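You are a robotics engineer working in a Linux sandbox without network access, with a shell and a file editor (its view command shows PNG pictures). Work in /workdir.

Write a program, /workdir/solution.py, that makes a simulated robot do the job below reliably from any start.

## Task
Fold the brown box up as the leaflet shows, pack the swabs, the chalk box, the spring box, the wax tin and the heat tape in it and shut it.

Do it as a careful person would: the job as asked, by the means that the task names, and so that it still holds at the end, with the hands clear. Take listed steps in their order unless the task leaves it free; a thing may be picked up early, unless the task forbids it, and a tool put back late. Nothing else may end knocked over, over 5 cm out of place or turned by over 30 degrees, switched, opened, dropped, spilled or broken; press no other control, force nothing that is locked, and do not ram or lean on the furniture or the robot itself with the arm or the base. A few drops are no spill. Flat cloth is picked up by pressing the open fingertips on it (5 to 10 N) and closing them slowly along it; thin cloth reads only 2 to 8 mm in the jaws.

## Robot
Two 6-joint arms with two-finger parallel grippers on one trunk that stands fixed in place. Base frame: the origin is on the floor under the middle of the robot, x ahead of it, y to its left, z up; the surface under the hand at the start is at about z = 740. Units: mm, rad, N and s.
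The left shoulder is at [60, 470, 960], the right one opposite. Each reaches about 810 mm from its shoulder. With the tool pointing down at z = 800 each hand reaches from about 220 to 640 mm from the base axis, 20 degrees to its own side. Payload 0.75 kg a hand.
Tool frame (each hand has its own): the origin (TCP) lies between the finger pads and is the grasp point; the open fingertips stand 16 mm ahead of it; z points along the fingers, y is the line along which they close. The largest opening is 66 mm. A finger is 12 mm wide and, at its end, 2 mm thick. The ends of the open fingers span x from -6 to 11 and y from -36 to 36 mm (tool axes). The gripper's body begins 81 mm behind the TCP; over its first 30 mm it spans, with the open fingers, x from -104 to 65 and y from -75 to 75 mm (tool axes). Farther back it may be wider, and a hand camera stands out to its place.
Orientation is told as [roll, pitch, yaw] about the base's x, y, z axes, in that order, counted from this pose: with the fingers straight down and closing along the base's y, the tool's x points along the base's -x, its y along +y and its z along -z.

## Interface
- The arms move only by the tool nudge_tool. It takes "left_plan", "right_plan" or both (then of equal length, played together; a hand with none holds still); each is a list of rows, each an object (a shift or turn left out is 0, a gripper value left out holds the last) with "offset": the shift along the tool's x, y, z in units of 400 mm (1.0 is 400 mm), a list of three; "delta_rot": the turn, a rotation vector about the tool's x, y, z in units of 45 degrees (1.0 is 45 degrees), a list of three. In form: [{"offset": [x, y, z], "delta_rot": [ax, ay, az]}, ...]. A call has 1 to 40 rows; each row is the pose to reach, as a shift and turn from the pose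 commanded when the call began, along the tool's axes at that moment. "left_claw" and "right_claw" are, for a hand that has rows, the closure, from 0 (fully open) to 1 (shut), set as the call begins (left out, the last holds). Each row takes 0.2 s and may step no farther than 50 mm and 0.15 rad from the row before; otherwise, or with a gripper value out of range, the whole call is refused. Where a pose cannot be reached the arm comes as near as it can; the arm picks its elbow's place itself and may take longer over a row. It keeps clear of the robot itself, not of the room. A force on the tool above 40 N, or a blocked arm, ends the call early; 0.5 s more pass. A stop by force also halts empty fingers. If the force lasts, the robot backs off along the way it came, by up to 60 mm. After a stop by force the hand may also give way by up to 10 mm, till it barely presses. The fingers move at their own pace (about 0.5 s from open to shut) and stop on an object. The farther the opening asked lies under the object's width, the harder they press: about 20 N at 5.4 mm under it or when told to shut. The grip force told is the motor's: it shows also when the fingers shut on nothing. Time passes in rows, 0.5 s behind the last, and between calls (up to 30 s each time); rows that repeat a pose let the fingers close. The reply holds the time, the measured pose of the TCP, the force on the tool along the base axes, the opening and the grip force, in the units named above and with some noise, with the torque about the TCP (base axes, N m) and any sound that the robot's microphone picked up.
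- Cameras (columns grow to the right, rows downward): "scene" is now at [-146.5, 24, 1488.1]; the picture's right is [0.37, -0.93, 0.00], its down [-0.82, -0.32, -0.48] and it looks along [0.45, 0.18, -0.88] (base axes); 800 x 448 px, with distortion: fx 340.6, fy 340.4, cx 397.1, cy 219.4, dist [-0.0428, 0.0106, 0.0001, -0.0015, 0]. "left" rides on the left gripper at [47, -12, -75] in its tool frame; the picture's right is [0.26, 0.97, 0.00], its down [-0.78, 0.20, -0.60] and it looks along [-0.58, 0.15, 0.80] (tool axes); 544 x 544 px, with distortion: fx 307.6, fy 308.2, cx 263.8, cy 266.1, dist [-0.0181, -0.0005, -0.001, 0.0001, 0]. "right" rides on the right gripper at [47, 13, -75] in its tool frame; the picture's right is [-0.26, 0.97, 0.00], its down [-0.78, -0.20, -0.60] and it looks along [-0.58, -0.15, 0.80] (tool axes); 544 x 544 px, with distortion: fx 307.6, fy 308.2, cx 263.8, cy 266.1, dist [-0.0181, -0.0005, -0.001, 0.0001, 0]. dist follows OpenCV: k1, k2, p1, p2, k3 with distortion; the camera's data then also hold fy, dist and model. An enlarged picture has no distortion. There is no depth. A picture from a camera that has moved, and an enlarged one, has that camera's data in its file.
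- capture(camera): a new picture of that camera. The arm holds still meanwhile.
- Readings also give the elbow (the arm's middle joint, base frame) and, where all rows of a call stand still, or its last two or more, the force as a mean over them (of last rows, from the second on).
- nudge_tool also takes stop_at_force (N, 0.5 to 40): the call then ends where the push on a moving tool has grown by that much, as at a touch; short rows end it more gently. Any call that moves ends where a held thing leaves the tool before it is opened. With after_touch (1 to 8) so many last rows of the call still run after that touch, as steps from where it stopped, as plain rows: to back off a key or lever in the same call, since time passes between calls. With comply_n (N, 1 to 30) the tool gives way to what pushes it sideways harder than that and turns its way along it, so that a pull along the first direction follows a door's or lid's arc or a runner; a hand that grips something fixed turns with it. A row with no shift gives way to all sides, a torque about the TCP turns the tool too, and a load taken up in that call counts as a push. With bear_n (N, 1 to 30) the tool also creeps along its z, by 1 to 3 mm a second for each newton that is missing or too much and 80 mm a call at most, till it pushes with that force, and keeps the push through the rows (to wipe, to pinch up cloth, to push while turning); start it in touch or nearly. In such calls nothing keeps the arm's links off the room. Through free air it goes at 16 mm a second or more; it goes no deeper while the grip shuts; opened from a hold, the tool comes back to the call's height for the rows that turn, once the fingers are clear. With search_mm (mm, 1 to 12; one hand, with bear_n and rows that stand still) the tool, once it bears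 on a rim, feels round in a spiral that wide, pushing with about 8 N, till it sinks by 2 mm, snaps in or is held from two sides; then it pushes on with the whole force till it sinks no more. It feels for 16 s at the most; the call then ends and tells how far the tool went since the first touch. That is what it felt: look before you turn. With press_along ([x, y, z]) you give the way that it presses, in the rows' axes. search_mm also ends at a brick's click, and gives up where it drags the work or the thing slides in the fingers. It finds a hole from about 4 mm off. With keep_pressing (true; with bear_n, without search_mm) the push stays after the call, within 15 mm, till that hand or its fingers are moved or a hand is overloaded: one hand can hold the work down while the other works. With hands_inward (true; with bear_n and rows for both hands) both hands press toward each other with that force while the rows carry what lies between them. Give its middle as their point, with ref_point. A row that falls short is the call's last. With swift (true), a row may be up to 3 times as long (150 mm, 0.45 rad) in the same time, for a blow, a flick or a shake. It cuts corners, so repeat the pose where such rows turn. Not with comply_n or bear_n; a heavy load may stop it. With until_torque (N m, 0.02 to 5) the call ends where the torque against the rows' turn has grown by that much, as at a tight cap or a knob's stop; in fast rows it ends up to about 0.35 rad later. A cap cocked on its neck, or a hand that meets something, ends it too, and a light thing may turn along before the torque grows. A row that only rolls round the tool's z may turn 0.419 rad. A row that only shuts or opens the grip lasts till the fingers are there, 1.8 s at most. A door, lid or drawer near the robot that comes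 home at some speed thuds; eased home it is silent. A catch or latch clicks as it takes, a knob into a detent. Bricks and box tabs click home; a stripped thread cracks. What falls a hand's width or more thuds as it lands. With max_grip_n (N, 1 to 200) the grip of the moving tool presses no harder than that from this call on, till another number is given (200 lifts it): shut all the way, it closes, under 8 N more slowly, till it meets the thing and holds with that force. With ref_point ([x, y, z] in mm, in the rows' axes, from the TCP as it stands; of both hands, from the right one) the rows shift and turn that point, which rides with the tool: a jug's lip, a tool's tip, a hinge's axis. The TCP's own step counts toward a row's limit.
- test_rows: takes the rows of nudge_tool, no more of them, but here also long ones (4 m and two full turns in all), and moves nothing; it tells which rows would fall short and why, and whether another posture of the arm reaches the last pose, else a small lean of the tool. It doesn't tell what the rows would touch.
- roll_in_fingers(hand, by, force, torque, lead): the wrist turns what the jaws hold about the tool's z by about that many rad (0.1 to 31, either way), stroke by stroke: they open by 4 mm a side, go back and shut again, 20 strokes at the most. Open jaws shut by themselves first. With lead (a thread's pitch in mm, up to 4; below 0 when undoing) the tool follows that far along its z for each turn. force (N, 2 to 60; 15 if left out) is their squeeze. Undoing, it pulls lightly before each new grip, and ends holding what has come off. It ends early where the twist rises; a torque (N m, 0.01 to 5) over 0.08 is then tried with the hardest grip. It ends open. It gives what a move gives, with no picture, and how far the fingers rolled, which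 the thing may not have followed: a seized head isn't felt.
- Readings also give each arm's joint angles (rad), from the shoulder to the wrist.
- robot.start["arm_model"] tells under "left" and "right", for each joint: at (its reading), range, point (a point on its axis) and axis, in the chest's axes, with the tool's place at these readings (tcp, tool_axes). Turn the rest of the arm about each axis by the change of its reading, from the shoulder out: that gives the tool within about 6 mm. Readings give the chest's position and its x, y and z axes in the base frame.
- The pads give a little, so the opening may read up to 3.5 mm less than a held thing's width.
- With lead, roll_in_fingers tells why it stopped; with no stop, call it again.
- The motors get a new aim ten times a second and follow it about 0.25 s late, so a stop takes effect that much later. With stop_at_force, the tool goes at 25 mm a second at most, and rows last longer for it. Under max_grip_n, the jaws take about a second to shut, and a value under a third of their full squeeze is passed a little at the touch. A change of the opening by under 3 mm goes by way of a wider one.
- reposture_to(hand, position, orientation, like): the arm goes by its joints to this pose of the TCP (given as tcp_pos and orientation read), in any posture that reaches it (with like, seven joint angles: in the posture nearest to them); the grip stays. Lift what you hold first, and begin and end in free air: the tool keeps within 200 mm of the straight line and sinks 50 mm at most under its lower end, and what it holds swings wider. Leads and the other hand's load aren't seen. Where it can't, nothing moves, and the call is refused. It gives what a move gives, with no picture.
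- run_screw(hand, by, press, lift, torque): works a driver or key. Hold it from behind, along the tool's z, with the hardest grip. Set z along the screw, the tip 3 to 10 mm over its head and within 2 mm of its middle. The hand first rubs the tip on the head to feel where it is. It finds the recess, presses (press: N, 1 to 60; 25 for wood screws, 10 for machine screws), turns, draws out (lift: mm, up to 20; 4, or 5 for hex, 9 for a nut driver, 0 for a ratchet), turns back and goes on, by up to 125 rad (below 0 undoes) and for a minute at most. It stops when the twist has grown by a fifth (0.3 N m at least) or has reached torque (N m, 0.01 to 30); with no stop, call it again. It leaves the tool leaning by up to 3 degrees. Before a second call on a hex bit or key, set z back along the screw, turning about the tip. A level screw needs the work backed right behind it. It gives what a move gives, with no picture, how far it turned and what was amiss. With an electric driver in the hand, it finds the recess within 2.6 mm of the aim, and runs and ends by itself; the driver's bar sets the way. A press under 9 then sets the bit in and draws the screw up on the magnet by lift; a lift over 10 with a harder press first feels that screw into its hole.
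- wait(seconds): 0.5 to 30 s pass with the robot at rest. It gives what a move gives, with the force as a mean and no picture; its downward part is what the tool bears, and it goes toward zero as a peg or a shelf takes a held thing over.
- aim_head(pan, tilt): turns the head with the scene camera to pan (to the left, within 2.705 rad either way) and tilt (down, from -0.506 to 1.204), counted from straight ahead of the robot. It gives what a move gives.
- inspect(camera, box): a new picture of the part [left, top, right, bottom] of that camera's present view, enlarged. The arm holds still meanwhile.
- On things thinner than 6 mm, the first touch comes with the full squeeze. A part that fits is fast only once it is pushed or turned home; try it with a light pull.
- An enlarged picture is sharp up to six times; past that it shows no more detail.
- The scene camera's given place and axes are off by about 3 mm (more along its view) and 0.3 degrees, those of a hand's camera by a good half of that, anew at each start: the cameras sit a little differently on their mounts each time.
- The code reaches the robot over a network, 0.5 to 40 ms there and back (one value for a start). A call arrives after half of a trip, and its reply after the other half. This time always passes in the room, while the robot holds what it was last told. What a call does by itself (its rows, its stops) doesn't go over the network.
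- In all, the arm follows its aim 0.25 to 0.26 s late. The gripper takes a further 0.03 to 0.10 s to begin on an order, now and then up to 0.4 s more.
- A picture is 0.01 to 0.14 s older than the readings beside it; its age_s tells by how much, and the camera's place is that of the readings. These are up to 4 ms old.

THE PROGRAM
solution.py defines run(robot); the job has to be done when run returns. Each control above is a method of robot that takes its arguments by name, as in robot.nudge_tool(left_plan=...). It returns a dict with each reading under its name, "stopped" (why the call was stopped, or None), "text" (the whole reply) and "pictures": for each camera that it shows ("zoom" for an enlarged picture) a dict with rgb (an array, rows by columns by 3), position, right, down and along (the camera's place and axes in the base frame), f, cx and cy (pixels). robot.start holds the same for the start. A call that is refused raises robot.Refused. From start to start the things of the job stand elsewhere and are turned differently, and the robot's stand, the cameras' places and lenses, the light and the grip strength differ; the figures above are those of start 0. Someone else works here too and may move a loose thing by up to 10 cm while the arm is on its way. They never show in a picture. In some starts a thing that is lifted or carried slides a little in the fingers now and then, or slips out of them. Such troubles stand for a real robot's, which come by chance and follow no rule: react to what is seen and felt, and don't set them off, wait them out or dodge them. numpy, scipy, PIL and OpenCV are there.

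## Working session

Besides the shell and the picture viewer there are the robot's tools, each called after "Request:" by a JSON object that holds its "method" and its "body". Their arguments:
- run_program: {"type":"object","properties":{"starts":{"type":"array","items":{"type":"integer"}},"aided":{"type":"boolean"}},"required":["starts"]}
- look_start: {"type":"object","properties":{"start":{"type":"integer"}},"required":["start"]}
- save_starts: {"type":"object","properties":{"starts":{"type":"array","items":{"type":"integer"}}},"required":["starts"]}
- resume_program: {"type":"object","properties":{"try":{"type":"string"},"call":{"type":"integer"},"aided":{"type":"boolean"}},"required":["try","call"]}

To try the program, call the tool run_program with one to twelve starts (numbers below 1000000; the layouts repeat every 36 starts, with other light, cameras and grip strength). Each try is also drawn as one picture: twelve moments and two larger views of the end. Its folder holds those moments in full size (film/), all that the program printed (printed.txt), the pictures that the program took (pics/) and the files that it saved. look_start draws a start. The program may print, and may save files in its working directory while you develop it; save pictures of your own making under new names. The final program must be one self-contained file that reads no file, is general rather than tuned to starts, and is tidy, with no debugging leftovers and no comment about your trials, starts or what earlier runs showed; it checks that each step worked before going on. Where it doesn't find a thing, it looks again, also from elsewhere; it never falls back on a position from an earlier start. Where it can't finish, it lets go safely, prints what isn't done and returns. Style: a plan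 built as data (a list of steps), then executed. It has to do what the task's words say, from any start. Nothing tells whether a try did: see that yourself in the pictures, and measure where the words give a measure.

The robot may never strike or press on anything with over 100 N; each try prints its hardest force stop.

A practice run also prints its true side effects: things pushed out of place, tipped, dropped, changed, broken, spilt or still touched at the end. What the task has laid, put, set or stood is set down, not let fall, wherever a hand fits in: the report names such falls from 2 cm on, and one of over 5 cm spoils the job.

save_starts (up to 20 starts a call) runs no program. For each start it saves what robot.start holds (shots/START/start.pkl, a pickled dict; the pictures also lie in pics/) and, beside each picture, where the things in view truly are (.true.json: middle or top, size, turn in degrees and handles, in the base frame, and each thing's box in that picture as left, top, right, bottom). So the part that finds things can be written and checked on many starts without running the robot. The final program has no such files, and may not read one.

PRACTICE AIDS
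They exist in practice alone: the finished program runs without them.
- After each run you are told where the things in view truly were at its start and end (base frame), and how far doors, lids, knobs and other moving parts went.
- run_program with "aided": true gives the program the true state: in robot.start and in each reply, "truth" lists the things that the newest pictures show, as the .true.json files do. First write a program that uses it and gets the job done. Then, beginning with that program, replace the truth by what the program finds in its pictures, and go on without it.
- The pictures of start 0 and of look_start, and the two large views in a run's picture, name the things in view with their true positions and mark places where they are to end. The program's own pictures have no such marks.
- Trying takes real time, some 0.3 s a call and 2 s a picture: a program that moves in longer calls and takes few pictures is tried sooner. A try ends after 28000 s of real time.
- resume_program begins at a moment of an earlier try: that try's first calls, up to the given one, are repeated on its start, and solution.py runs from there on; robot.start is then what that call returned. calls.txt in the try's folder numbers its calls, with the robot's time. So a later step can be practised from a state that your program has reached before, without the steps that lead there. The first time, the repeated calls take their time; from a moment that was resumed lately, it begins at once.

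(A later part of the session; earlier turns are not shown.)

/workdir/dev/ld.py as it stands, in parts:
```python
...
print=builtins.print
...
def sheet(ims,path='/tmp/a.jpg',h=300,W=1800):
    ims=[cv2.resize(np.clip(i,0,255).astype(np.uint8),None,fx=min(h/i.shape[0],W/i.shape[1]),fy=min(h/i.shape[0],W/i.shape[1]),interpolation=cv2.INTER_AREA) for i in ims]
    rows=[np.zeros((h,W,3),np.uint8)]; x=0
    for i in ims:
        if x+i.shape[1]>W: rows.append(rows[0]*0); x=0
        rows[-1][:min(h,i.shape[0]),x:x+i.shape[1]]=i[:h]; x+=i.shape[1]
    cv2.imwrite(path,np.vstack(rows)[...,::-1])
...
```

View /workdir/runs/103_start180029/film.png

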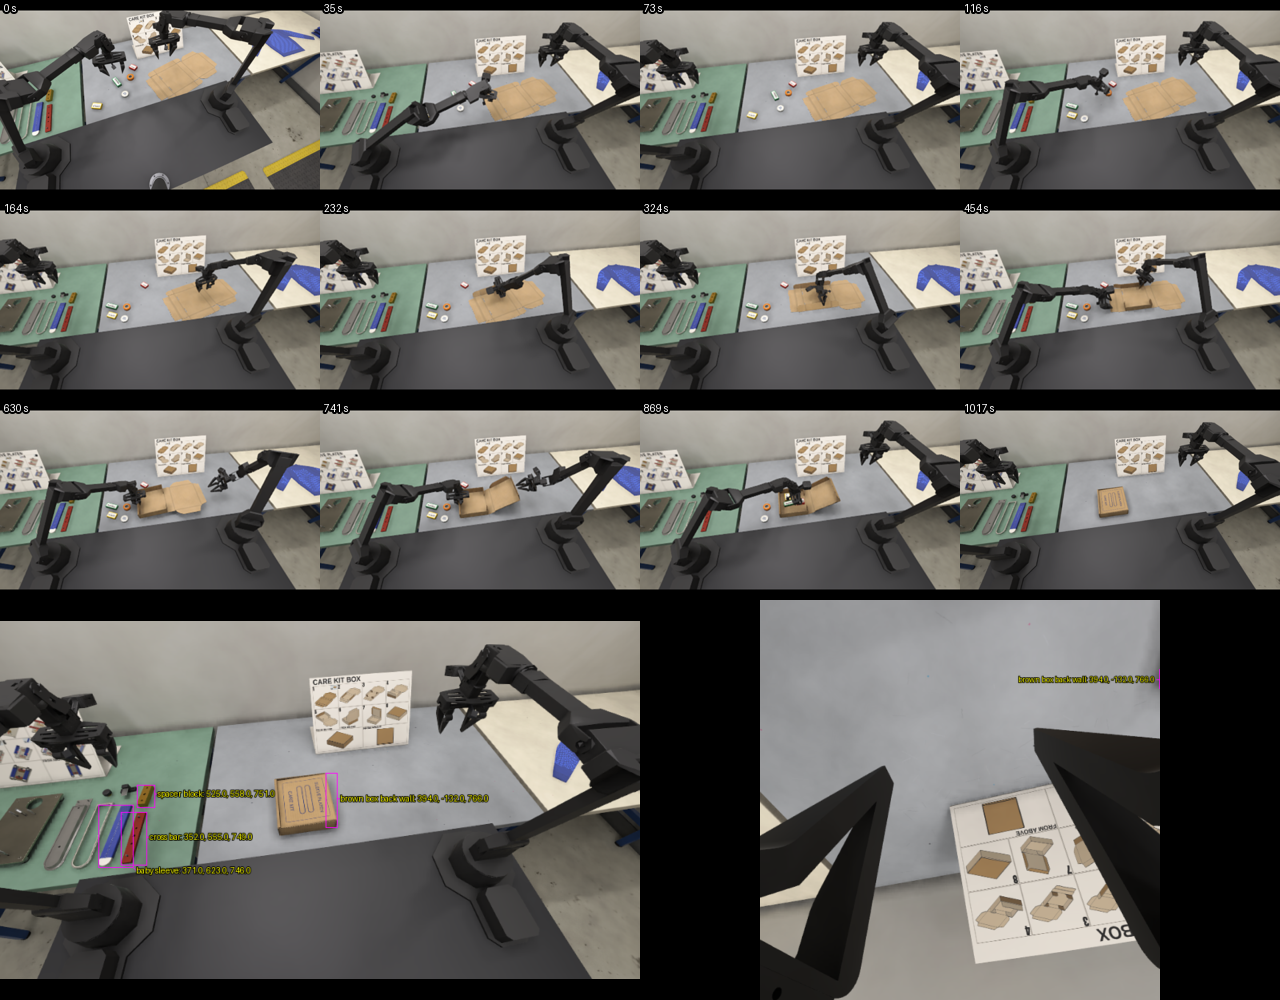

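View /tmp/a.jpg

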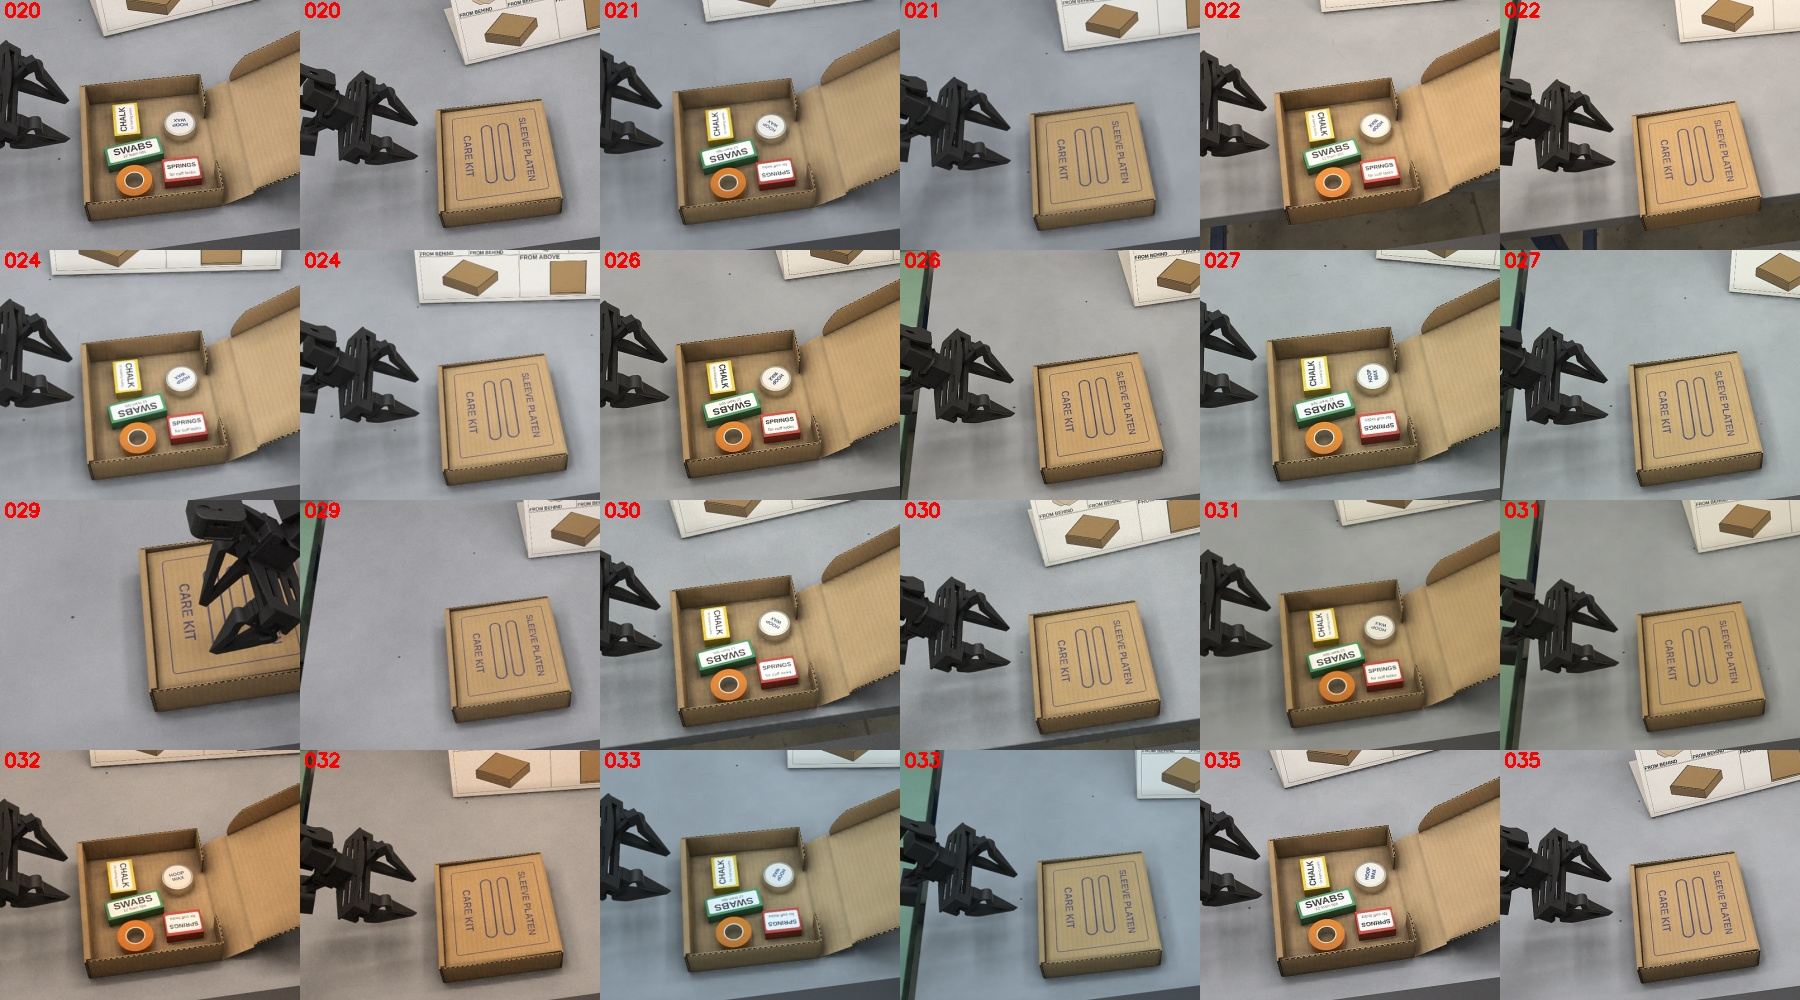

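```bash
cd /workdir && tail -n 40 runs/103_start180029/calls.txt | cut -c1-220; ls runs/103_start180029/pics | tail -n 8; wc -l solution.py; grep -n -i -E "truth|open\(|imwrite|pickle|debug|start [0-9]|trial|earlier run" solution.py
```

```text
530 926.9 s nudge_tool
531 926.9 s inspect
532 927.0 s capture
533 929.5 s nudge_tool
534 930.4 s nudge_tool
535 931.3 s nudge_tool
536 932.8 s nudge_tool
537 933.8 s nudge_tool
538 937.9 s nudge_tool
539 940.5 s nudge_tool
540 941.5 s nudge_tool
541 942.5 s nudge_tool
542 947.3 s nudge_tool
543 952.1 s nudge_tool
544 954.6 s nudge_tool
545 957.0 s nudge_tool
546 959.9 s nudge_tool
547 961.7 s nudge_tool
548 970.2 s wait
549 972.5 s nudge_tool
550 975.2 s nudge_tool
551 976.3 s nudge_tool
552 978.7 s nudge_tool
553 979.8 s nudge_tool
554 982.2 s nudge_tool
555 982.9 s reposture_to
556 986.9 s nudge_tool
557 987.6 s reposture_to
558 991.8 s nudge_tool
559 991.8 s inspect
560 997.0 s nudge_tool
561 997.0 s inspect
562 997.1 s capture
563 1000.2 s nudge_tool
564 1002.0 s nudge_tool
565 1010.5 s wait
566 1012.9 s nudge_tool
567 1016.7 s nudge_tool
568 1016.7 s inspect
569 1016.8 s capture
616_zoom.json
616_zoom.png
617_right.json
617_right.png
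623_zoom.json
623_zoom.png
624_left.json
624_left.png
1933 solution.py
```

```bash
cd /workdir/dev && cat > /tmp/e29.py <<'E'
import sys; sys.path.insert(0,'/workdir/dev')
from ld import *
z=sorted(glob.glob('../runs/103_start180029/pics/*zoom.png'),key=lambda f:int(os.path.basename(f).split('_')[0]))
print(z[-4:])
sheet([np.ascontiguousarray(cv2.imread(f)[...,::-1]) for f in (z[-4],z[-1])],h=450)
E
python /tmp/e29.py; cd ..; for d in runs/10[123]_*; do echo "$d: $(tr '\n' '|' < $d/printed.txt | cut -c1-260)"; done | grep -v ": Done: the box is folded, packed and shut.|$"; grep -l "^Done" runs/10[123]_*/printed.txt | wc -l
```

```text
['../runs/103_start180029/pics/585_zoom.png', '../runs/103_start180029/pics/614_zoom.png', '../runs/103_start180029/pics/616_zoom.png', '../runs/103_start180029/pics/623_zoom.png']
runs/101_start234: Could not slide the flat box into reach: a move ended early: stopped in row 4 (right hand): the force on the tool passed its limit at 40 N (the readings are from after the stop); the commanded pose is now the measured one.|Done: the box is folded, packed and s
runs/101_start244: Could not fold in the far wing: the far wing springs back too far.|Done: the box is folded, packed and shut.|
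runs/102_start180008: Could not fold in the far wing: the far wing springs back too far.|Done: the box is folded, packed and shut.|
runs/102_start180009: Could not slide the flat box into reach: a move ended early: stopped in row 3 (right hand): the force on the tool passed its limit at 40 N (the readings are from after the stop); the commanded pose is now the measured one.|Done: the box is folded, packed and s
runs/102_start180011: Could not fold up the far side: a move ended early: stopped in row 9 (right hand): the force on the tool passed its limit at 40 N (the readings are from after the stop); the commanded pose is now the measured one.|Done: the box is folded, packed and shut.|
runs/103_start180022: Could not roll it over: the box does not look as it should.|Done: the box is folded, packed and shut.|
runs/103_start180026: Could not slide the flat box into reach: a move ended early: stopped in row 4 (right hand): the force on the tool passed its limit at 40 N (the readings are from after the stop); the commanded pose is now the measured one.|Done: the box is folded, packed and s
runs/103_start180029: Could not slide the flat box into reach: a move ended early: stopped in row 7 (right hand): the force on the tool passed its limit at 40 N (the readings are from after the stop); the commanded pose is now the measured one.|Could not press the lid shut: a move 
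36
```

View /tmp/a.jpg

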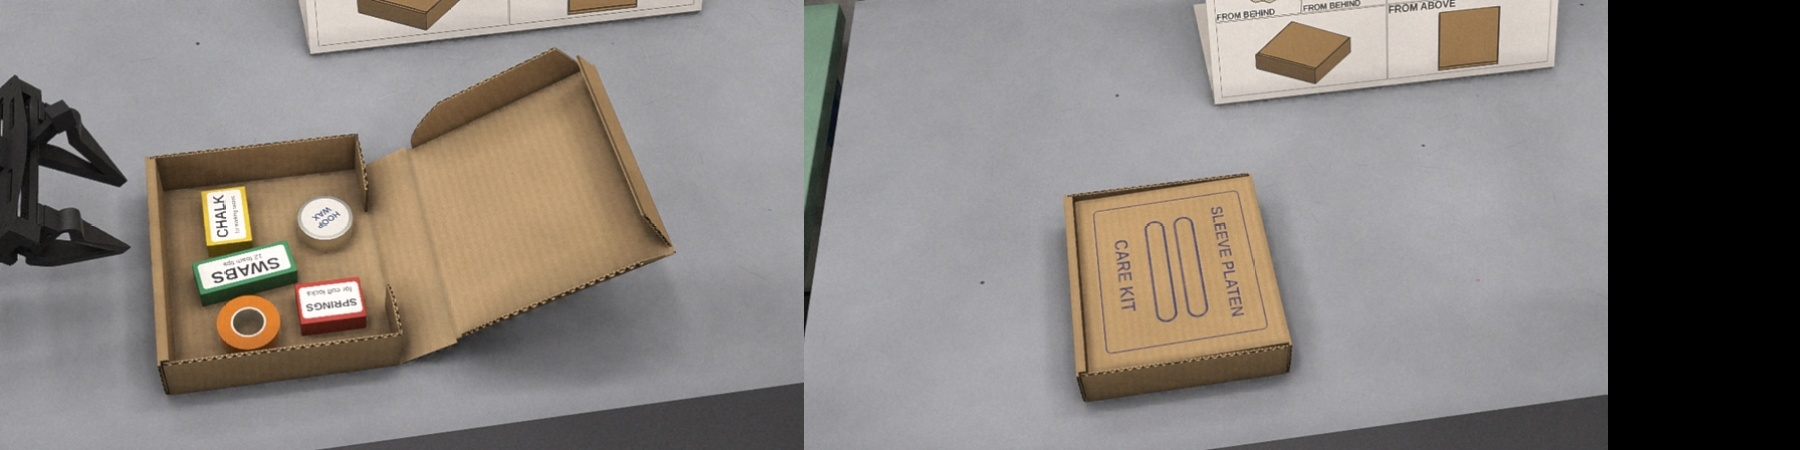

